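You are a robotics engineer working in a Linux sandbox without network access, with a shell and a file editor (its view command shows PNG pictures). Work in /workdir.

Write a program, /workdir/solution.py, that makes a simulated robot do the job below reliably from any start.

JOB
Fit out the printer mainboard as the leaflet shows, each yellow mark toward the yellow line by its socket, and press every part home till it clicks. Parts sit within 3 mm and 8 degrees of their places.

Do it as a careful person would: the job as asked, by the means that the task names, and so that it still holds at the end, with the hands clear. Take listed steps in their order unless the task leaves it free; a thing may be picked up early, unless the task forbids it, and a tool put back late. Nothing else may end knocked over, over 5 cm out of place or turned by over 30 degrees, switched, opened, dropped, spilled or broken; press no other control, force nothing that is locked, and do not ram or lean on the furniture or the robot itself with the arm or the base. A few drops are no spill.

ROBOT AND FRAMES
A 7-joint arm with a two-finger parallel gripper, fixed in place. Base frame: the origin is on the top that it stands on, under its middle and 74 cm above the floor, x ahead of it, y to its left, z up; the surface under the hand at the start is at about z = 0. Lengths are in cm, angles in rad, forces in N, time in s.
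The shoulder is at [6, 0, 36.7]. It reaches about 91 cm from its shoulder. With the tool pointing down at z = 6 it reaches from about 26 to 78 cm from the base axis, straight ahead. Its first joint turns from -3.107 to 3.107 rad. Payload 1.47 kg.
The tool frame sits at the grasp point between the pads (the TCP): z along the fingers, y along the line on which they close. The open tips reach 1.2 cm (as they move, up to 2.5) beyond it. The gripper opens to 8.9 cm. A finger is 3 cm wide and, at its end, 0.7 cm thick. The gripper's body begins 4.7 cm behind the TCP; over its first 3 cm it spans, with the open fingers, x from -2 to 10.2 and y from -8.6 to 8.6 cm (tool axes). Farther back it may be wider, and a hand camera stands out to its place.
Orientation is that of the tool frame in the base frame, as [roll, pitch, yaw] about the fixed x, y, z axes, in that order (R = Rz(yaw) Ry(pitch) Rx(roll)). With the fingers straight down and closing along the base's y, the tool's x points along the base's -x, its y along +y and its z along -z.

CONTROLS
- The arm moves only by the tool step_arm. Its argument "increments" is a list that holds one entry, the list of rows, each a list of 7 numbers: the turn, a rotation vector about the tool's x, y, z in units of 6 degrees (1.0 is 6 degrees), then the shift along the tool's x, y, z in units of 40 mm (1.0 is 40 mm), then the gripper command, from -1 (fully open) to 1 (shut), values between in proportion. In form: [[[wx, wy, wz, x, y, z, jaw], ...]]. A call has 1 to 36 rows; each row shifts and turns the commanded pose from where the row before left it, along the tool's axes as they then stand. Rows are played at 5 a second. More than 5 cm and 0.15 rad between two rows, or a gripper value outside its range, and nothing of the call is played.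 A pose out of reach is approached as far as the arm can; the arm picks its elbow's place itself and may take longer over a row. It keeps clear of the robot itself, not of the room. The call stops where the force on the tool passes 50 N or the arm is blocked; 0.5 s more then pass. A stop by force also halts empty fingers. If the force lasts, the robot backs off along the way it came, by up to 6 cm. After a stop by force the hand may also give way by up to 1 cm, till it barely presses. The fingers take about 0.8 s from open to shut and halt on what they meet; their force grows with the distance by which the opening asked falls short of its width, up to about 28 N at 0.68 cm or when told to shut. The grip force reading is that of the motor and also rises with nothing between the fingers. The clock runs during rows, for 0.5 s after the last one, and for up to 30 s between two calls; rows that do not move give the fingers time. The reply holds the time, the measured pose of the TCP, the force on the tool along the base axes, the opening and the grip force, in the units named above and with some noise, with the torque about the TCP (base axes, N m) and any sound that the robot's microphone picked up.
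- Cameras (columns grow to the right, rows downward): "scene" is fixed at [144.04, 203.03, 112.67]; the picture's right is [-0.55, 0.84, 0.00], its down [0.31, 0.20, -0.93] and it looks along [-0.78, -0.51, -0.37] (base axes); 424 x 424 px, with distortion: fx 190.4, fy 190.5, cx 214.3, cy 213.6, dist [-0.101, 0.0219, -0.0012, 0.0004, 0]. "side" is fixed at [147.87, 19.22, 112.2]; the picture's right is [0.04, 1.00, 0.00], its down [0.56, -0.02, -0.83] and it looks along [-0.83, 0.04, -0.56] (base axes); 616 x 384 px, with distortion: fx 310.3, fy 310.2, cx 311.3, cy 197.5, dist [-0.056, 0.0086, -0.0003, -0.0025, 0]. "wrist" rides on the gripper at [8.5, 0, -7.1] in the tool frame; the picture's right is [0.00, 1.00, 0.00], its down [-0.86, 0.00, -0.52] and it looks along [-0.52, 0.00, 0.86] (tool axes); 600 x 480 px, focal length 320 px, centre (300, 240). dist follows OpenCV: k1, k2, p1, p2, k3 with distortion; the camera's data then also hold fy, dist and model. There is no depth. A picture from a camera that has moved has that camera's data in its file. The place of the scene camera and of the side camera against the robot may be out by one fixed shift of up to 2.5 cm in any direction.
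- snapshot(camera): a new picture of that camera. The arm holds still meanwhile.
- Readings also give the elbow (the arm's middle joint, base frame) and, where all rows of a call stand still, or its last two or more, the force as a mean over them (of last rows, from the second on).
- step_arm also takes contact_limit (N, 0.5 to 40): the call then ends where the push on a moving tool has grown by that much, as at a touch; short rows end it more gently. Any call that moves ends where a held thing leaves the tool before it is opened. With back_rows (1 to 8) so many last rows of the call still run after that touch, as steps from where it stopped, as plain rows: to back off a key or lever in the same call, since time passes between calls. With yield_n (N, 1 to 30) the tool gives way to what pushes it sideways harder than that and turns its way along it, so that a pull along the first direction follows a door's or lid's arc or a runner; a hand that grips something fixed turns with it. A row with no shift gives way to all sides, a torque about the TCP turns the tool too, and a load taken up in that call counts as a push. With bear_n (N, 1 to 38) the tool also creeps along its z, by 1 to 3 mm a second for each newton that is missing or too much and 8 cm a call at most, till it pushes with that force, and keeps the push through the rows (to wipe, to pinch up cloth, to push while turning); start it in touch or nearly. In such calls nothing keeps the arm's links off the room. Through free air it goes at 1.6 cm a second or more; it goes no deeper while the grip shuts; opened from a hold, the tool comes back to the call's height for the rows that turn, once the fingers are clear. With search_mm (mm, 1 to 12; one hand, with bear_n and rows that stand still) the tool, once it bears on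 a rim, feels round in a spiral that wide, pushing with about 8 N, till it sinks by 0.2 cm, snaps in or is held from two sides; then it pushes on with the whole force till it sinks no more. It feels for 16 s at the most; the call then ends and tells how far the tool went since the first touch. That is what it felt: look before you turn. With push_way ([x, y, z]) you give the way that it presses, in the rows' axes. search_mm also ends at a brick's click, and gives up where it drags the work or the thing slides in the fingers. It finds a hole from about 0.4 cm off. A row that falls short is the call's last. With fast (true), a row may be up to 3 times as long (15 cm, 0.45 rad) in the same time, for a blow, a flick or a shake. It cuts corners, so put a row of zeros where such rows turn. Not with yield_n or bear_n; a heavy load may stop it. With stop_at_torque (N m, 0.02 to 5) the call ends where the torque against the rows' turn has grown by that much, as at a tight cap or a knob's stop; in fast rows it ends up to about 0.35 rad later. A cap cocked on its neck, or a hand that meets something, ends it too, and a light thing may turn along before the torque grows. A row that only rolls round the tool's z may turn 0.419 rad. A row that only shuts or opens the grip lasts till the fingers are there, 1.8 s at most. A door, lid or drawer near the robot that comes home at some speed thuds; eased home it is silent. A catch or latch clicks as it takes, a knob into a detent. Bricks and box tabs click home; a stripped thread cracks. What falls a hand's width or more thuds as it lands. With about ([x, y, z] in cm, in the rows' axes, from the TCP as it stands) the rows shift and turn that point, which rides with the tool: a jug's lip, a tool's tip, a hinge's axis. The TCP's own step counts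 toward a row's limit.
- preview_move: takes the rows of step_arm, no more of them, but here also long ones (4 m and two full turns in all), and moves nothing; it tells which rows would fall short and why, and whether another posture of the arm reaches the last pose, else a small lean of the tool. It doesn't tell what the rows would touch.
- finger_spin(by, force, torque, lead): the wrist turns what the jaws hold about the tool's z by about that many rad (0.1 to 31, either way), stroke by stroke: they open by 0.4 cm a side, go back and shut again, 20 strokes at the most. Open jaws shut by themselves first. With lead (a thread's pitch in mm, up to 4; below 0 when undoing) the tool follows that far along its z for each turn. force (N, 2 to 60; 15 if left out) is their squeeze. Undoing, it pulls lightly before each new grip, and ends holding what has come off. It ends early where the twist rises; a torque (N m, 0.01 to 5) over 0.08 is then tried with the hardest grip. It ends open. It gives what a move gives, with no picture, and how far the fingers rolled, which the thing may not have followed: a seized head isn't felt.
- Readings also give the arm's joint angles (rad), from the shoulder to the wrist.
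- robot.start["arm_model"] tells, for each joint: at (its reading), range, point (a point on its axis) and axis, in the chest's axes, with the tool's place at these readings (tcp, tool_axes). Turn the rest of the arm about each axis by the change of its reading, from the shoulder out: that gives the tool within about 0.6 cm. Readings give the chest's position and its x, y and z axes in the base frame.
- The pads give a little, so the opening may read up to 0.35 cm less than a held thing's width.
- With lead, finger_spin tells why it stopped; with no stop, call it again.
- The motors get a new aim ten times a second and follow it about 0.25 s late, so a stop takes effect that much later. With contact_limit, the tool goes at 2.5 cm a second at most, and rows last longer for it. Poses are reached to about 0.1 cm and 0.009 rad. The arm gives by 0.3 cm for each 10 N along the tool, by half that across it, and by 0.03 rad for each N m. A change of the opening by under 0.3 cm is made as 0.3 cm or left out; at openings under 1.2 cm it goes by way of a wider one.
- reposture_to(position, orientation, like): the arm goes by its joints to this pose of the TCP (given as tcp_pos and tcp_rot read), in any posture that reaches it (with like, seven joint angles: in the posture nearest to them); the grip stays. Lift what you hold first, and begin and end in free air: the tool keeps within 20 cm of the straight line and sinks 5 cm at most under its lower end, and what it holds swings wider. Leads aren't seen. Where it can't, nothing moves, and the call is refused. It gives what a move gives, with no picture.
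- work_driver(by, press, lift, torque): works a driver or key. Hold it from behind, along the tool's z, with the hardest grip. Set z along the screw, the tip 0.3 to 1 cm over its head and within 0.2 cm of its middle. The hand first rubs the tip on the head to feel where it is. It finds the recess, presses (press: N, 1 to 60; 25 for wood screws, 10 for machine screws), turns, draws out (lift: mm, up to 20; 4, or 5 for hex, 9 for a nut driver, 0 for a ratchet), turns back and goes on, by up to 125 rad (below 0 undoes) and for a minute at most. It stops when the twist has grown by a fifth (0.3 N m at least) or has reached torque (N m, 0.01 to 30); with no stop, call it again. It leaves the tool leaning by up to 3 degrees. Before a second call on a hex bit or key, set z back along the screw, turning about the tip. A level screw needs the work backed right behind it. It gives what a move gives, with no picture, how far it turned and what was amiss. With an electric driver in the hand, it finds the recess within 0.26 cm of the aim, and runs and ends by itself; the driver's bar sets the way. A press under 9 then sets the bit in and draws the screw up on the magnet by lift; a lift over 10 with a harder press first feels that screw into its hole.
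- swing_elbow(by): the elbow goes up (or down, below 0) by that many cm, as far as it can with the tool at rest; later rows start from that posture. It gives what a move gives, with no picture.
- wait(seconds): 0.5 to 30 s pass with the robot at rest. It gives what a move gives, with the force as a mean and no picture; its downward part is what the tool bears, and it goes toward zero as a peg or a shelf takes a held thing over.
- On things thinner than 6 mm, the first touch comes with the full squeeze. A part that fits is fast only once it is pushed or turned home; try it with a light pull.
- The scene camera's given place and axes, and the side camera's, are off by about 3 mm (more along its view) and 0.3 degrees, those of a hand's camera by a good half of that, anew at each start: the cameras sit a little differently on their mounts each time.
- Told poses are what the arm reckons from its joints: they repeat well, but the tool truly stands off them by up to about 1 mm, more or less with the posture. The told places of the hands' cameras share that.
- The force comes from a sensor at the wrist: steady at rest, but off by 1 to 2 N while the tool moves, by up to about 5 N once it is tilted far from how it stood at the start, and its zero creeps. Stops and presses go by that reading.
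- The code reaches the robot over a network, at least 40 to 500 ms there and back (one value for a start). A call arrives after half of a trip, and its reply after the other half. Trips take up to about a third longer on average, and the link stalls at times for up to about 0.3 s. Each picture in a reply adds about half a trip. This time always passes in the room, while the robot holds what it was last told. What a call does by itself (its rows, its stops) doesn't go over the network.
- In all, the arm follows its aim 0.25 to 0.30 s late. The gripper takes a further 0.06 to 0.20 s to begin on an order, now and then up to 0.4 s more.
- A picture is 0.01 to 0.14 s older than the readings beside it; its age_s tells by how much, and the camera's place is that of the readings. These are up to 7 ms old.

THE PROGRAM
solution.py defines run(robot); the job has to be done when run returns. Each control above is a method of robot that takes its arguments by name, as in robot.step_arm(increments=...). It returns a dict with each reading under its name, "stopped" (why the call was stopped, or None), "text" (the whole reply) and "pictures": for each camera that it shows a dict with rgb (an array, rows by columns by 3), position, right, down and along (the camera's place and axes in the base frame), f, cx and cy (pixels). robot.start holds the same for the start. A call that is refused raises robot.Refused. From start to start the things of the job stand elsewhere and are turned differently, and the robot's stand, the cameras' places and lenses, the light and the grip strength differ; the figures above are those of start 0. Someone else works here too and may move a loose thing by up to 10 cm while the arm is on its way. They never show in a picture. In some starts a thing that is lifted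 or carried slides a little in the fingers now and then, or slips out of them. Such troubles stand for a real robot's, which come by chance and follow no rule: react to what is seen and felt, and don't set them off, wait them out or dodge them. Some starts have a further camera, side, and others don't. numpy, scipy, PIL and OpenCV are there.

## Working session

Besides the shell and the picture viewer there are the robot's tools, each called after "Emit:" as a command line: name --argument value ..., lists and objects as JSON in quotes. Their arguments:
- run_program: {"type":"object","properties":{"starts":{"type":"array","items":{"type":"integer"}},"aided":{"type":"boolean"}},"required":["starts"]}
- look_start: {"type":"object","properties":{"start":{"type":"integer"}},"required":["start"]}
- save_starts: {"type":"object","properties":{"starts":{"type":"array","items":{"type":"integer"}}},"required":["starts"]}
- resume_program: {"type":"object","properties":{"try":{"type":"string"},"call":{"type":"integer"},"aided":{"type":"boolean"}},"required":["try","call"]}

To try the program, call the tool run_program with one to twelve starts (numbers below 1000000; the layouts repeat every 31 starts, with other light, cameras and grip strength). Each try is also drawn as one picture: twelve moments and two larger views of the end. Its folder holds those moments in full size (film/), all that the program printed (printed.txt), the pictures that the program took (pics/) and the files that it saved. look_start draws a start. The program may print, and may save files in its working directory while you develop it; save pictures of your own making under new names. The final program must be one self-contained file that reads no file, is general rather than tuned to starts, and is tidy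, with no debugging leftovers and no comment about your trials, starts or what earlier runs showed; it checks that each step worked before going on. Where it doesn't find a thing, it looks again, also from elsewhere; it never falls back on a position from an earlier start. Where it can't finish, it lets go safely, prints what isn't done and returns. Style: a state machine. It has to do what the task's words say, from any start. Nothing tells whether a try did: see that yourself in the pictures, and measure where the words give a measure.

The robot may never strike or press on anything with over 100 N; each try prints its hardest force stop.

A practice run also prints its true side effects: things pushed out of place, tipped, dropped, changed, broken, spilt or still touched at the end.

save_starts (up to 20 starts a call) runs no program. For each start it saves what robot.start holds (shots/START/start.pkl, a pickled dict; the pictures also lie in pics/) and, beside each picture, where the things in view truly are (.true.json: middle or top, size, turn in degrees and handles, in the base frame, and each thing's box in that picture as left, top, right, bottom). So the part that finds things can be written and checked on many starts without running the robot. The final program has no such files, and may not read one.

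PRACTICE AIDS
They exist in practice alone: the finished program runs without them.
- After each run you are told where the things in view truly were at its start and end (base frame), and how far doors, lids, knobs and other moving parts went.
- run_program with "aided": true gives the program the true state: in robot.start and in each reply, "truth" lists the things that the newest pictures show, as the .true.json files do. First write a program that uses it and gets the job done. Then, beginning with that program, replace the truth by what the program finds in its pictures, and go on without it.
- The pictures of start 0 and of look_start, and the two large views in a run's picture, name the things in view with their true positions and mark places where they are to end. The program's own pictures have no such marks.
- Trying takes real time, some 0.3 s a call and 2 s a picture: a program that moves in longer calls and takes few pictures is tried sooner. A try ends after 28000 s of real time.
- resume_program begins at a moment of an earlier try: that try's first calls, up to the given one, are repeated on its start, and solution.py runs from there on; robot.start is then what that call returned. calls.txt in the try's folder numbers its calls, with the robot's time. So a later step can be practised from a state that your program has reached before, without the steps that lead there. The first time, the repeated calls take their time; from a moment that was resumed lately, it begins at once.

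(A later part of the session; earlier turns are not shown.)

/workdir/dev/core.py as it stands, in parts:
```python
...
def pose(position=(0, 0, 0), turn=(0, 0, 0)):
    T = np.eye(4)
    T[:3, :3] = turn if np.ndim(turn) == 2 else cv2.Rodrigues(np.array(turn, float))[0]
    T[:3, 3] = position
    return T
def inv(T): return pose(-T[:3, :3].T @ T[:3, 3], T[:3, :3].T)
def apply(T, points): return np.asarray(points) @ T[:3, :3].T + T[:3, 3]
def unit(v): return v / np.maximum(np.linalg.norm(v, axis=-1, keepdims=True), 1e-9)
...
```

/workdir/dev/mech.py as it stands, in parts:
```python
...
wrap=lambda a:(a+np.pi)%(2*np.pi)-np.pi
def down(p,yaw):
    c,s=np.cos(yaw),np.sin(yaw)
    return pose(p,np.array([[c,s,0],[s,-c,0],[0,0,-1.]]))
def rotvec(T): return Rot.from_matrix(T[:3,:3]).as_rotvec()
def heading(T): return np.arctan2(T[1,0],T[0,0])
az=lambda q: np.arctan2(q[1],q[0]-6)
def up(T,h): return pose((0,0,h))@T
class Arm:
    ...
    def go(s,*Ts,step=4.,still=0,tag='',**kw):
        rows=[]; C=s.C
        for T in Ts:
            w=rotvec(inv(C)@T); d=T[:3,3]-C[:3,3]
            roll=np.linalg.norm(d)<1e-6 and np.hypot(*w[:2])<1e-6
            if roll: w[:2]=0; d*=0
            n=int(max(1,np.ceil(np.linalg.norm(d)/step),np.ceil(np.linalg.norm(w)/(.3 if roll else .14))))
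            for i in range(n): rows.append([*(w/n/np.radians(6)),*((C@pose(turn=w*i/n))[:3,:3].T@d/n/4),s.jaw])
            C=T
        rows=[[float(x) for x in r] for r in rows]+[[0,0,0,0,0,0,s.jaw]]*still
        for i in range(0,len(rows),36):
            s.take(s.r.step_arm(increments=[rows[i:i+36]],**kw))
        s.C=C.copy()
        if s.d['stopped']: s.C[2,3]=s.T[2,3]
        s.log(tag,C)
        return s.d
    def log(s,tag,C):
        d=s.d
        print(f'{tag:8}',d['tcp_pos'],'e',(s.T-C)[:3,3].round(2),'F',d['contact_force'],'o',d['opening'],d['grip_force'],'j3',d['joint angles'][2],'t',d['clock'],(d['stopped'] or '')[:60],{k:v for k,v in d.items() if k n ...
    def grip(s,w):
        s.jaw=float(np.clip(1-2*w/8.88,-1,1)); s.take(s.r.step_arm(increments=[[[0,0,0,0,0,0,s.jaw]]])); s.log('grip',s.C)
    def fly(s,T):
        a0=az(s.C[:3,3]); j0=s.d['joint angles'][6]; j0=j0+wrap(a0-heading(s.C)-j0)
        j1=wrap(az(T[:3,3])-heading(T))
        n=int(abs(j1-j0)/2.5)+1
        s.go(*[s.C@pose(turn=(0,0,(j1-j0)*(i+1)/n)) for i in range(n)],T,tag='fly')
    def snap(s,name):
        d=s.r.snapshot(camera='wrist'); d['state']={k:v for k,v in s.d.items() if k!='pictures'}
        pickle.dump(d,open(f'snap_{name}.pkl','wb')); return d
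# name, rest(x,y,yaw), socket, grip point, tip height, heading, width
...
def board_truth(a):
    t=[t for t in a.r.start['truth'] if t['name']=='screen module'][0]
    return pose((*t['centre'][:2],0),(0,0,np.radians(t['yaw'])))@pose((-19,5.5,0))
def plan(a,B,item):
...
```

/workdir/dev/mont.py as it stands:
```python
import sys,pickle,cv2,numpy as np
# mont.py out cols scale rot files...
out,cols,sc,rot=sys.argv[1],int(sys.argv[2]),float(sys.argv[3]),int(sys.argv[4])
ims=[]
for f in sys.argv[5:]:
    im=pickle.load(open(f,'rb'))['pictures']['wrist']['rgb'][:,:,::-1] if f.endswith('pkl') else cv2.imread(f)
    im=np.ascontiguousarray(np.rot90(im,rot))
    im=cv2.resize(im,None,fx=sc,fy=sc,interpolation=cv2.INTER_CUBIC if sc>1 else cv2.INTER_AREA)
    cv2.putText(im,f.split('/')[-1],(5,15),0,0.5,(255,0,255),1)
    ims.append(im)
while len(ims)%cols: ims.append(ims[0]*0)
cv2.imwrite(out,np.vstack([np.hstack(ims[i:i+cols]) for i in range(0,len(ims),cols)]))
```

Emit:
run_program --starts '[7]' --aided true

```text
start 7: the program ran to its end; ended at 425 s after 332 calls; force stops 2, the hardest at 55 N; side effects: none; picture: runs/007_start7/film.png
truly, at the start (base frame, cm): stepper driver middle [30.0, -32.5, 2.9], turned -180.0 degrees; stepper driver middle [24.2, -32.5, 2.9], turned -180.0 degrees; stepper driver middle [24.2, -25.5, 2.9], turned 90.0 degrees; plug-in relay middle [67.8, -32.5, 3.0], turned -180.0 degrees; red fuse middle [67.8, -18.5, 2.8], turned -180.0 degrees; blue fuse middle [67.8, -25.5, 2.8], turned -90.0 degrees; purple processor module middle [62.0, -29.4, 2.7], turned -90.0 degrees; teal radio module middle [30.0, -25.5, 2.6], turned -180.0 degrees; green terminal plug middle [73.6, -32.5, 3.0], turned -180.0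 degrees; green terminal plug middle [73.6, -25.5, 3.0], turned -90.0 degrees; green terminal plug middle [73.6, -18.4, 3.0], turned -180.0 degrees; screen module middle [27.0, -18.5, 2.6], turned -180.0 degrees; menu wheel middle [28.8, -12.2, 0.8], turned 17.0 degrees; printer mainboard middle [46.0, -24.0, 2.8], turned -180.0 degrees; mainboard kit board middle [46.0, -25.5, 1.3], turned -180.0 degrees; mainboard leaflet middle [40.4, -50.1, 13.3], turned 179.0 degrees
truly, at the end (base frame, cm): stepper driver middle [48.4, -29.0, 3.9], turned -179.0 degrees; stepper driver middle [45.6, -29.1, 3.9], turned -179.0 degrees; stepper driver middle [42.8, -29.1, 3.9], turned -179.0 degrees; stepper driver middle [40.0, -29.1, 3.9], turned -179.0 degrees; stepper driver middle [37.2, -29.2, 3.9], turned -179.0 degrees; plug-in relay middle [52.0, -28.8, 4.1], turned -179.0 degrees; red fuse middle [67.7, -18.6, 2.8], turned -179.0 degrees; blue fuse middle [63.0, -24.6, 1.7], turned 175.0 degrees; purple processor module middle [45.2, -24.3, 4.3], turned 150.0 degrees; teal radio module middle [38.5, -24.6, 3.6], turned -179.0 degrees; green terminal plug middle [73.8, -32.6, 3.0], turned 180.0 degrees; green terminal plug middle [73.6, -25.6, 3.0], turned -89.0 degrees; green terminal plug middle [73.6, -18.6, 3.0], turned -178.0 degrees; screen module middle [45.2, -19.9, 3.9], turned -179.0 degrees; menu wheel middle [28.9, -12.1, 0.8], turned 17.0 degrees; printer mainboard middle [45.9, -24.5, 2.8], turned -179.0 degrees
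truly, parts that move: brown mailer front wall turns from 90 (shut) to 0 (open) degrees: 0 at the start, 0 to 0 on the way, 0 at the end
3, 0.6], 'stops so far': '2, the hardest at 55 N'}
pull     [70.98, -17.22, 5.37] e [-2.62  1.28 -0.21] F [0.2, -0.2, 0.1] o 0.0 23.2 j3 0.016 t 405.0  {'stops so far': '2, the hardest at 55 N'}
lift     [70.94, -17.16, 10.06] e [-2.66  1.34 -0.22] F [0.3, -0.3, -0.2] o 0.0 22.9 j3 0.012 t 406.9  {'stops so far': '2, the hardest at 55 N'}
fly      [52.74, -18.32, 10.14] e [-2.66  1.28 -0.07] F [0.3, -0.2, 0.4] o 0.0 22.4 j3 -0.021 t 409.0  {'stops so far': '2, the hardest at 55 N'}
hover    [52.73, -18.29, 7.4] e [-2.67  1.31 -0.11] F [0.1, 0.0, 0.4] o 0.0 22.6 j3 0.007 t 410.3  {'stops so far': '2, the hardest at 55 N'}
0.4      [52.78, -18.27, 6.55] e [-2.62  1.33 -0.06] F [0.2, -0.2, 0.3] o 0.0 22.9 j3 0.005 t 412.2  {'stops so far': '2, the hardest at 55 N'}
      h 0.34
0.1      [52.77, -18.29, 6.25] e [-2.63  1.31 -0.06] F [0.2, -0.1, 0.3] o 0.0 22.6 j3 0.005 t 413.3  {'stops so far': '2, the hardest at 55 N'}
      h 0.04
-0.2     [52.76, -18.26, 5.98] e [-2.64  1.34 -0.03] F [0.1, -0.1, 0.2] o 0.0 22.9 j3 0.005 t 414.4  {'stops so far': '2, the hardest at 55 N'}
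      h -0.23
-0.4     [52.77, -18.26, 5.74] e [-2.63  1.34 -0.07] F [0.3, -0.2, 0.4] o 0.0 22.6 j3 0.005 t 415.5  {'stops so far': '2, the hardest at 55 N'}
      h -0.47
-0.6     [52.8, -18.26, 5.55] e [-2.6   1.34 -0.06] F [0.4, -0.2, 0.6] o 0.0 22.8 j3 0.005 t 416.4  {'stops so far': '2, the hardest at 55 N'}
      h -0.66
-0.8     [52.81, -18.24, 5.33] e [-2.59  1.36 -0.08] F [0.4, 0.0, 0.6] o 0.0 22.6 j3 0.003 t 417.5  {'stops so far': '2, the hardest at 55 N'}
      h -0.88
-1.0     [52.79, -18.28, 5.1] e [-2.61  1.32 -0.11] F [0.0, -0.1, 0.3] o 0.0 22.4 j3 0.003 t 418.6  {'stops so far': '2, the hardest at 55 N'}
      h -1.11
-1.2     [52.81, -18.28, 4.98] e [-2.59  1.32 -0.03] F [-0.7, -0.1, 2.6] o 0.0 22.4 j3 0.003 t 419.7  {'stops so far': '2, the hardest at 55 N'}
      h -1.23
ease     [52.81, -18.28, 4.98] e [-2.59  1.32  0.  ] F [-0.5, -0.3, 2.8] o 0.0 21.5 j3 0.003 t 420.6  {'stops so far': '2, the hardest at 55 N'}
grip     [53.09, -18.22, 5.07] e [-2.31  1.38  0.09] F [3.2, 0.5, 2.5] o 2.0 0.0 j3 0.007 t 421.7  {'mean force': [3.19, 0.09, 2.18], 'stops so far': '2, the hardest at 55 N'}
up       [52.66, -18.24, 10.12] e [-2.74  1.36 -0.09] F [0.2, -0.2, 0.0] o 2.0 0.0 j3 0.002 t 422.8  {'stops so far': '2, the hardest at 55 N'}
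[]
         [52.88, -18.3, 20.15] e [-2.52  1.3  -0.06] F [0.2, 0.2, 0.1] o 2.0 0.1 j3 -0.009 t 424.4  {'stops so far': '2, the hardest at 55 N'}
```

```bash
cd /workdir; r=runs/007_start7; python3 - <<'E'
import re
t=open('/workdir/runs/007_start7/printed.txt').read()
t=re.sub(r'\n      h',' h',t); t=re.sub(r' +\[[^\]]*\] e ',' ',t); t=re.sub(r'j3 \S+ t \S+','',t); t=re.sub(r"'mean force': \[[^\]]*\],? ?",'',t); t=re.sub(r' +',' ',t).replace('{}','')
B=t.split('==')
for i in (1,2,7,8): print(B[i])
for i in (3,4,5,6): print([l for l in B[i].split('\n') if 'click' in l][:1])
print(B[9][:900])
E
```

```text
 relay
grip [-0.04 -0.02 -0.02] F [-0.1, 0.2, 0.1] o 2.93 0.1 
fly [-0.06 -0.14 0.15] F [0.0, -0.1, 0.0] o 2.93 0.1 
near [ 0.08 -0.03 0.13] F [0.0, -0.2, -0.2] o 2.93 0.1 
down [-0.01 -0.03 0.08] F [0.0, 0.1, 0.0] o 2.93 0.0 
grip [-0.03 -0.04 0.07] F [0.0, -0.1, 0.2] o 1.56 27.8 
pull [-0.02 -0.04 0. ] F [0.0, -0.1, -0.3] o 1.56 27.9 
lift [-0.09 -0. -0.02] F [0.0, 0.0, -0.1] o 1.56 28.1 
fly [-0.05 -0.09 0.05] F [0.0, -0.1, -0.1] o 1.56 27.6 
hover [-0.01 -0.09 0.11] F [0.2, 0.1, 0.0] o 1.56 28.0 
0.4 [ 0.05 -0.04 0.22] F [0.3, 0.2, 3.1] o 1.56 28.1 h 0.62
0.1 [ 0.03 -0.07 0.44] F [-0.9, 0.5, 6.7] o 1.56 28.0 h 0.54
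-0.2 [ 0.06 -0.08 0.68] F [-3.4, 1.7, 11.4] o 1.56 27.8 h 0.48
-0.4 [ 0.05 -0.08 0.79] F [-4.9, 2.9, 15.4] o 1.56 27.5 h 0.39
-0.6 [ 0.07 -0.1 0.94] F [-6.0, 3.3, 17.0] o 1.56 27.9 h 0.34
-0.8 [ 0.08 -0.11 1.1 ] F [-6.1, 4.5, 19.5] o 1.56 27.7 h 0.3
-1.0 [ 0.09 -0.11 0.96] F [-5.4, 4.1, 17.4] o 1.56 28.4 {'heard': 'snap'} h -0.04
-1.2 [ 0.09 -0.11 1.16] F [-7.0, 3.4, 21.5] o 1.56 27.9 h -0.04
ease [ 0. -0.06 0.02] F [2.3, -1.7, -2.0] o 1.56 27.8 
grip [-0.04 -0.05 0.04] F [0.0, -0.1, -0.3] o 2.35 0.1 
up [-0.04 -0.01 0.04] F [-0.1, -0.1, -0.1] o 2.35 0.0 
[('plug-in relay', [-5.8, 4.4, 3.9], -180.0, 0, [2.8, 4.9])]

 driver0
grip [-0.03 -0.05 0.06] F [0.0, 0.1, 0.0] o 2.35 0.0 
fly [-0.07 0.03 0.13] F [0.2, 0.1, -0.2] o 2.35 0.0 
near [ 0. -0.05 0.1 ] F [0.2, 0.1, -0.1] o 2.35 0.2 
down [-0.02 -0.06 0.07] F [0.0, 0.0, 0.0] o 2.35 0.0 
grip [-0.01 -0.05 0.08] F [0.6, -0.1, 0.2] o 0.97 28.0 
pull [-0.04 0. 0.07] F [0.0, 0.0, -0.3] o 0.97 28.0 
lift [-0.02 -0.08 0.11] F [0.1, 0.1, -0.2] o 0.97 28.6 
fly [-0.03 -0.1 0.03] F [0.1, -0.3, -0.1] o 0.97 28.0 
hover [-0.02 -0.06 0.11] F [0.0, 0.1, -0.1] o 0.97 27.7 
0.4 [-0.01 -0.04 0.12] F [0.1, 0.3, 0.1] o 0.97 28.0 h 0.52
0.1 [-0.01 -0.06 0.16] F [0.1, 0.7, 1.7] o 0.97 28.2 h 0.26
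-0.2 [ 0.02 -0.06 0.45] F [-1.8, 2.2, 6.8] o 0.97 28.3 h 0.25
-0.4 [ 0.04 -0.06 0.65] F [-4.1, 3.4, 11.2] o 0.97 28.4 h 0.25
-0.6 [ 0.03 -0.06 0.84] F [-3.3, 3.6, 14.4] o 0.97 27.7 h 0.24
-0.8 [ 0.04 -0.07 1.04] F [-5.3, 4.8, 19.1] o 0.97 27.7 h 0.24
-1.0 [ 0.06 -0.07 1.12] F [-6.9, 5.9, 21.2] o 0.97 28.1 {'heard': 'snap'} h 0.12
-1.2 [ 0.07 -0.08 1.32] F [-8.6, 7.2, 25.3] o 0.97 27.8 h 0.12
ease [ 0. -0.06 0.02] F [2.9, -1.0, -2.4] o 0.97 27.6 
grip [ 0. -0.05 0.14] F [-0.1, 0.3, 0.0] o 1.76 0.0 
up [-0.1 -0.04 0.03] F [0.1, 0.4, -0.3] o 1.76 0.1 
[('stepper driver', [-2.4, 4.6, 3.9], 180.0, 0, [2.8, 5.0])]

 radio
grip [ 0.13 -0.16 -0.09] F [-0.2, 0.2, -0.1] o 2.4 0.0 {'stops so far': '2, the hardest at 55 N'}
fly [ 0.13 -0.14 -0.01] F [0.4, 0.0, -0.2] o 2.4 0.0 {'stops so far': '2, the hardest at 55 N'}
near [ 0.18 -0.14 0. ] F [0.0, 0.1, 0.3] o 2.4 0.0 {'stops so far': '2, the hardest at 55 N'}
down [ 0.12 -0.17 0.01] F [0.2, 0.2, 0.0] o 2.4 0.1 {'stops so far': '2, the hardest at 55 N'}
grip [ 0.12 -0.12 0.02] F [0.1, 0.5, 0.2] o 1.03 27.5 {'stops so far': '2, the hardest at 55 N'}
pull [ 0.14 -0.12 0.04] F [0.2, 0.2, 0.0] o 1.03 27.8 {'stops so far': '2, the hardest at 55 N'}
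lift [ 0.18 -0.08 0.06] F [0.0, -0.1, -0.2] o 1.03 27.8 {'stops so far': '2, the hardest at 55 N'}
fly [ 0.22 -0.2 -0.02] F [0.3, 0.0, 0.0] o 1.03 28.0 {'stops so far': '2, the hardest at 55 N'}
hover [ 0.11 -0.18 -0.02] F [0.0, 0.1, -0.1] o 1.03 27.5 {'stops so far': '2, the hardest at 55 N'}
0.4 [ 0.23 -0.12 0.14] F [-0.5, 2.0, 5.5] o 1.03 27.5 {'stops so far': '2, the hardest at 55 N'} h 0.54
0.1 [ 0.24 -0.12 0.39] F [-2.3, 3.4, 11.3] o 1.03 28.1 {'stops so far': '2, the hardest at 55 N'} h 0.49
-0.2 [ 0.22 -0.14 0.49] F [-3.4, 4.3, 15.8] o 1.03 27.4 {'stops so far': '2, the hardest at 55 N'} h 0.29
-0.4 [ 0.21 -0.12 0.41] F [-2.5, 3.8, 12.5] o 1.03 28.0 {'heard': 'snap', 'stops so far': '2, the hardest at 55 N'} h 0.01
-0.6 [ 0.2 -0.13 0.61] F [-4.1, 4.8, 17.0] o 1.03 28.0 {'stops so far': '2, the hardest at 55 N'} h 0.01
-0.8 [ 0.18 -0.12 0.78] F [-6.0, 5.7, 22.4] o 1.03 27.7 {'stops so far': '2, the hardest at 55 N'} h -0.02
-1.0 [ 0.19 -0.12 0.97] F [-8.9, 6.4, 28.6] o 1.03 28.1 {'stops so far': '2, the hardest at 55 N'} h -0.03
-1.2 [ 0.19 -0.12 1.17] F [-9.5, 8.1, 33.8] o 1.03 27.2 {'stops so far': '2, the hardest at 55 N'} h -0.03
ease [ 0.18 -0.12 0.01] F [0.3, 1.7, 3.6] o 1.03 27.6 {'stops so far': '2, the hardest at 55 N'}
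grip [ 0.07 -0.19 -0.1 ] F [-0.1, 0.2, 0.2] o 1.76 0.0 {'stops so far': '2, the hardest at 55 N'}
up [ 0.15 -0.15 0. ] F [0.1, 0.0, -0.3] o 1.76 0.0 {'stops so far': '2, the hardest at 55 N'}
[('teal radio module', [7.4, 0.1, 3.6], -180.0, 0, [2.7, 4.4])]

 processor
grip [ 0.18 -0.17 -0.01] F [0.1, -0.1, 0.1] o 2.55 0.0 {'stops so far': '2, the hardest at 55 N'}
fly [ 0.14 -0.25 -0.29] F [0.3, -0.3, 0.2] o 2.55 0.0 {'stops so far': '2, the hardest at 55 N'}
near [ 0.14 -0.11 -0.33] F [-0.1, 0.0, 0.1] o 2.55 0.1 {'stops so far': '2, the hardest at 55 N'}
down [ 0.14 -0.22 -0.29] F [0.1, 0.1, 0.1] o 2.55 0.0 {'stops so far': '2, the hardest at 55 N'}
grip [ 0.09 -0.22 -0.28] F [-1.6, 0.1, 1.0] o 1.85 28.2 {'stops so far': '2, the hardest at 55 N'}
pull [ 0.12 -0.21 -0.25] F [0.2, 0.1, 0.0] o 1.85 27.8 {'stops so far': '2, the hardest at 55 N'}
lift [ 0.17 -0.21 -0.26] F [0.1, 0.0, -0.2] o 1.85 27.7 {'stops so far': '2, the hardest at 55 N'}
fly [ 0.11 -0.19 -0.07] F [0.2, -0.1, 0.1] o 1.85 28.3 {'stops so far': '2, the hardest at 55 N'}
hover [ 0.19 -0.17 -0.1 ] F [0.0, 0.2, 0.1] o 1.85 28.4 {'stops so far': '2, the hardest at 55 N'}
0.4 [ 0.18 -0.19 -0.04] F [0.0, -0.1, 1.4] o 1.85 27.5 {'stops so far': '2, the hardest at 55 N'} h 0.36
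0.1 [ 0.2 -0.21 0.25] F [-2.2, 1.1, 7.4] o 1.85 28.4 {'stops so far': '2, the hardest at 55 N'} h 0.35
-0.2 [ 0.2 -0.22 0.54] F [-3.6, 2.0, 13.9] o 1.85 27.8 {'stops so far': '2, the hardest at 55 N'} h 0.34
-0.4 [ 0.25 -0.24 0.71] F [-5.5, 3.1, 18.4] o 1.85 27.8 {'stops so far': '2, the hardest at 55 N'} h 0.31
-0.6 [ 0.26 -0.24 0.89] F [-7.1, 4.3, 23.6] o 1.85 27.7 {'stops so far': '2, the hardest at 55 N'} h 0.29
-0.8 [ 0.3 -0.24 1.08] F [-8.3, 5.1, 26.1] o 1.85 27.9 {'stops so far': '2, the hardest at 55 N'} h 0.28
-1.0 [ 0.31 -0.26 1.26] F [-9.0, 4.7, 30.4] o 1.85 27.8 {'stops so far': '2, the hardest at 55 N'} h 0.26
-1.2 [ 0.31 -0.26 1.46] F [-10.6, 5.7, 35.2] o 1.85 27.8 {'stops so far': '2, the hardest at 55 N'} h 0.26
ease [ 0.15 -0.16 0.03] F [0.3, -0.3, 3.0] o 1.85 27.7 {'stops so far': '2, the hardest at 55 N'}
grip [ 0.12 -0.2 -0.05] F [0.2, 0.1, 0.3] o 1.96 0.0 {'stops so far': '2, the hardest at 55 N'}
up [ 0.1 -0.19 -0.07] F [0.3, 0.1, 0.0] o 1.96 0.0 {'stops so far': '2, the hardest at 55 N'}
[('purple processor module', [0.0, 0.1, 4.0], 180.0, 10, [2.7, 5.3])]

[]
[]
[]
[]
 blue fuse
grip [ 0.14 -0.21 -0.08] F [0.3, -0.2, -0.2] o 1.96 0.1 {'stops so far': '2, the hardest at 55 N'}
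fly [ 0.15 -0.23 -0.38] F [0.3, -0.1, 0.0] o 1.96 0.1 {'stops so far': '2, the hardest at 55 N'}
near [ 0.22 -0.29 -0.18] F [0.3, 0.0, 0.1] o 1.96 0.0 {'stops so far': '2, the hardest at 55 N'}
down [ 0.2 -0.29 -0.06] F [-1.0, 0.1, 2.2] o 1.96 0.1 {'stops so far': '2, the hardest at 55 N'}
grip [ 0.24 -0.14 -0.11] F [-0.9, 2.3, 3.2] o 0.55 26.7 {'stops so far': '2, the hardest at 55 N'}
pull [ 0.18 -0.14 -0.33] F [0.7, 2.5, -0.4] o 0.55 26.4 {'stops so far': '2, the hardest at 55 N'}
lift [ 0.17 -0.27 -0.28] F [0.1, -0.2, 0.0] o 0.55 27.2 {'stops so far': '2, the hardest at 55 N'}
fly [ 2.83 -1.23 -0.19] F [0.0, -0.1, -0.1] o 0.0 22.7 stopped in row 11: the held thing left the tool; the command {'stops so far': '2, the hardest at 55 N'}
hover [ 2.86 -1.21 0. ] F [0.1, -0.1, -0.1]
```

```bash
cd /workdir; cat > dev/show.py <<'E'
import re,sys
t=open(sys.argv[1]+'/printed.txt').read()
t=re.sub(r'\n      h',' h',t); t=re.sub(r' +\[[^\]]*\] e ',' ',t); t=re.sub(r'j3 \S+ ','',t); t=re.sub(r"'mean force': \[[^\]]*\],? ?",'',t); t=re.sub(r"'stops so far': '[^']*'",'',t); t=re.sub(r' +',' ',t).replace('{}','')
B=t.split('==')
for i in sys.argv[2:]: print(B[int(i)])
E
r=runs/007_start7; python3 dev/show.py $r 3 4 5 6 | grep -E -B2 -A1 'stopped|snap' | cut -c1-150; grep -E "^\[" $r/printed.txt | head -6; python3 dev/mont.py /tmp/m.png 4 0.8 2 $r/snap_{relay,driver0,driver3,radio,processor}_held.pkl $r/snap_{driver4_done,processor_done,end}.pkl
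```

```text
-0.2 [ 0.05 -0.1 0.44] F [-1.7, 1.7, 6.5] o 0.97 27.6 t 76.4 h 0.24
-0.4 [ 0.04 -0.09 0.63] F [-3.4, 2.0, 10.6] o 0.97 28.2 t 77.5 h 0.23
-0.6 [ 0.01 -0.07 0.76] F [-4.9, 4.0, 14.1] o 0.97 27.6 t 78.4 {'heard': 'snap'} h 0.16
-0.8 [ 0.04 -0.09 0.95] F [-6.7, 5.2, 18.4] o 0.97 28.6 t 79.5 h 0.15
--
-0.2 [ 0.04 -0.1 0.52] F [-1.4, 1.5, 7.3] o 0.97 28.2 t 105.8 h 0.32
-0.4 [ 0.04 -0.1 0.71] F [-1.6, 2.2, 11.4] o 0.97 28.1 t 106.8 h 0.31
-0.6 [ 0.03 -0.08 0.85] F [-5.9, 5.1, 18.2] o 0.97 27.8 t 107.7 {'heard': 'snap'} h 0.25
-0.8 [ 0.04 -0.08 1.04] F [-6.4, 5.0, 20.3] o 0.97 27.9 t 108.8 h 0.24
--
-0.8 [ 0.03 -0.17 1.11] F [-5.5, 5.0, 21.6] o 0.97 27.8 t 136.7 h 0.31
-1.0 [ 0.04 -0.17 1.31] F [-7.1, 6.2, 26.4] o 0.97 27.9 t 137.7 h 0.31
-1.2 [ 0.03 -0.14 1.38] F [-8.8, 7.5, 30.0] o 0.97 28.6 t 138.8 {'heard': 'snap'} h 0.18
ease [-0.02 -0.09 0.01] F [1.8, -1.2, -1.9] o 0.97 27.7 t 139.7 
--
fly [ 0.04 -0. 0.14] F [0.0, 0.2, 0.4] o 0.97 27.5 t 155.6 
hover [-0.05 -0.08 0.19] F [0.2, 0.2, 0.0] o 0.77 1.0 t 156.9 
0.4 [-0.07 -0.06 1.09] F [0.2, 0.2, 0.2] o 0.0 22.8 t 157.6 stopped in row 1: the held thing left the tool; the commande h 1.49
0.1 [ 0. -0.09 1.05] F [-6.5, 7.5, 27.1] o 0.0 22.1 t 159.8 {'heard': 'snap'} h 1.15
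-0.2 [ 0.03 -0.11 1.34] F [-7.8, 9.1, 32.4] o 0.0 21.7 t 160.9 h 1.14
--
-0.6 [ 0.07 -0.13 1.72] F [-9.9, 10.4, 41.3] o 0.0 22.2 t 162.8 h 1.12
-0.8 [ 0.09 -0.13 1.92] F [-11.6, 11.9, 46.6] o 0.0 21.7 t 163.9 h 1.12
-1.0 [ 0.07 -0.13 2.17] F [-1.7, 1.2, 3.9] o 0.0 22.2 t 164.9 stopped in row 2: the force on the tool passed its limit at  h 1.17
-1.2 [ 0.12 -0.14 2.37] F [-1.4, 1.5, 5.2] o 0.0 21.5 t 167.6 stopped in row 11: the force on the tool passed its limit at  h 1.17
ease [ 0.13 -0.17 0.01] F [-1.4, 1.7, 5.3] o 0.0 22.1 t 168.5 
[('plug-in relay', [-5.8, 4.4, 3.9], -180.0, 0, [2.8, 4.9])]
[('stepper driver', [-2.4, 4.6, 3.9], 180.0, 0, [2.8, 5.0])]
[('stepper driver', [0.4, 4.6, 3.9], 180.0, 0, [2.8, 5.0])]
[('stepper driver', [3.2, 4.6, 3.9], -180.0, 0, [2.8, 5.0])]
[('stepper driver', [6.0, 4.6, 3.9], 180.0, 0, [2.8, 5.0])]
[('stepper driver', [8.8, 4.6, 3.9], 180.0, 0, [2.8, 5.0])]
```

View /tmp/m.png

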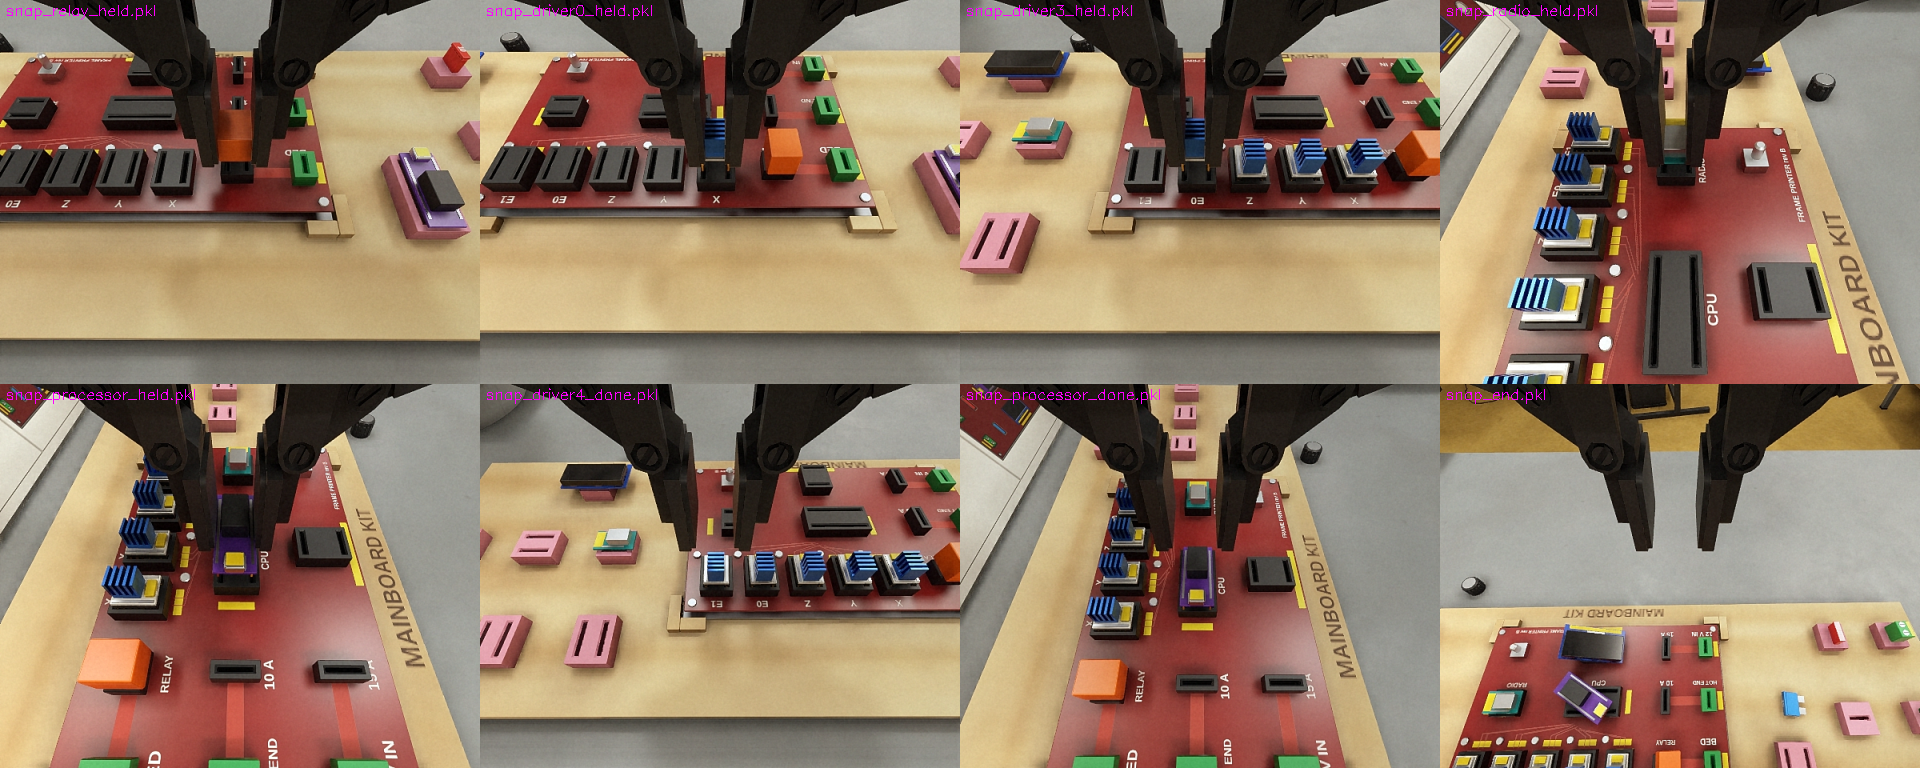

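```bash
cd /workdir; python3 - <<'E'
s=open('dev/mech.py').read()
s=s.replace("""        if s.d['stopped']: s.C[2,3]=s.T[2,3]
""","""        if s.d['stopped'] or 'bear_n' in kw: s.C=s.T.copy()
        elif np.linalg.norm(s.d['contact_force'])<1.5:
            E=inv(s.C)@s.T; k=1 if np.linalg.norm(E[:3,3])>.25 or np.linalg.norm(rotvec(E))>.02 else .3
            s.C=s.C@pose(E[:3,3]*k,rotvec(E)*k)
""").replace("""**kw))
        s.C=C""","""**kw))
            if s.d['stopped']: break
        s.C=C""").replace("[:60]","[:200]").replace("'joints allow','stopped'","'joints allow','stopped','stops so','mean force'")
s=s.replace("pickle.dump(d,open","d['state']['jaw']=s.jaw; pickle.dump(d,open")
open('dev/mech.py','w').write(s)
E
cat dev/core.py dev/mech.py > solution.py; cat >> solution.py <<'E'
import time
def run(robot):
    a=Arm(robot); B=board_truth(a); t0=time.time()
    def tell(d,c,r): print([(t['name'],apply(inv(B),t['centre']).round(2).tolist(),round(np.degrees(wrap(np.radians(t['yaw'])-heading(B)))),t['tilt'],t['foot_top_z']) for t in d['truth'] if np.hypot(*(np.array(t['centre'])-c)[:2])<r and name[:4] in t['name']])
    z=az(a.C[:3,3]); a.go(up(a.C,38-a.C[2,3])); a.fly(down((6+52*np.cos(z),52*np.sin(z),38),z)); a.snap('high')
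    a.go(pose(apply(B,(0,-3,36)),a.C[:3,:3]))
    z=az(B[:3,3])
    for k in(-1,0,1):
        h=z+k*1.7; a.fly(down(B[:3,3]+(-2*np.cos(h),-2*np.sin(h),14),h)); a.snap(f'cal{k+1}')
    a.jaw=.5
    for x in(22,-22): a.fly(B@down((x,3,20),-np.pi/2)); a.snap(f'survey{x}')
    for i,item in enumerate(L):
        name,w=item[0],item[-1]; print('==',name,round(time.time()-t0)); n=name.replace(' ','')
        if name=='wheel':
            a.fly(B@down((20,-8,18),-np.pi/2)); d=a.snap('wheel_high'); t=[t for t in d['truth'] if t['name']=='menu wheel']; print(t)
            if not t: continue
            robot.start['truth']=t+robot.start['truth']
        P,S,So=plan(a,B,item)
        a.jaw=1-2*(w+1.4)/8.88; a.fly(up(P,9.5-P[2,3])); a.snap(n+'_rest')
        if name=='wheel' and (t[0]['tilt'] or abs(a.T-P)[:2,3].max()>.3): continue
        a.go(up(P,1),up(P,.3),P,step=2,tag='down'); a.grip(0)
        if i%3==0: a.snap(n+'_grip')
        d=a.go(up(P,.4),up(P,1),up(P,3.9),step=2,tag='lift')
        if a.d['opening']>.3: a.fly(up(S,3))
        if a.d['opening']>.3: a.go(up(S,1.3),step=1,tag='hover')
        if a.d['opening']>.3: tell(a.snap(n+'_held'),So[:3,3],1.5)
        if a.d['opening']>.3: a.go(up(S,-.2),step=.2,contact_limit=4,tag='touch'); print('      h',round(a.T[2,3]-S[2,3],2))
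        if a.d['opening']<.3 or 'left' in (a.d['stopped'] or ''):
            c=a.T[:3,3].copy(); a.jaw=-1.; a.go(up(a.C,13-a.C[2,3])); print('DROP',name,apply(inv(B),c).round(1),end=' '); tell(a.snap(n+'_drop'),c,12)
            a.fly(a.C@pose(turn=(0,0,-1.5*np.sign(a.d['joint angles'][6])))); tell(a.snap(n+'_drop2'),c,12)
            continue
        if i%3==0: a.go(still=3,bear_n=32,search_mm=3,tag='A')
        elif i%3==1: a.go(still=6,bear_n=32,yield_n=3,tag='B')
        else:
            u=unit(S[:3,3]*(1,1,0)-(6,0,0)); a.go(pose(-u*.35-(0,0,1.4))@a.C,step=.3,tag='C')
        print('      h',round(a.T[2,3]-S[2,3],2))
        T=a.T.copy()
        if i%3==2: a.go(T,tag='ease')
        else: a.go(up(a.C,a.d['contact_force'][2]/23),tag='ease')
        a.grip(w+.8); a.go(up(a.C,4),tag='up'); tell(a.snap(n+'_done'),So[:3,3],1.5)
    a.jaw=-1.; a.fly(B@down((0,2,16),-np.pi/2)); a.snap('end'); print('real',time.time()-t0)
E
```

```text
(no output)
```

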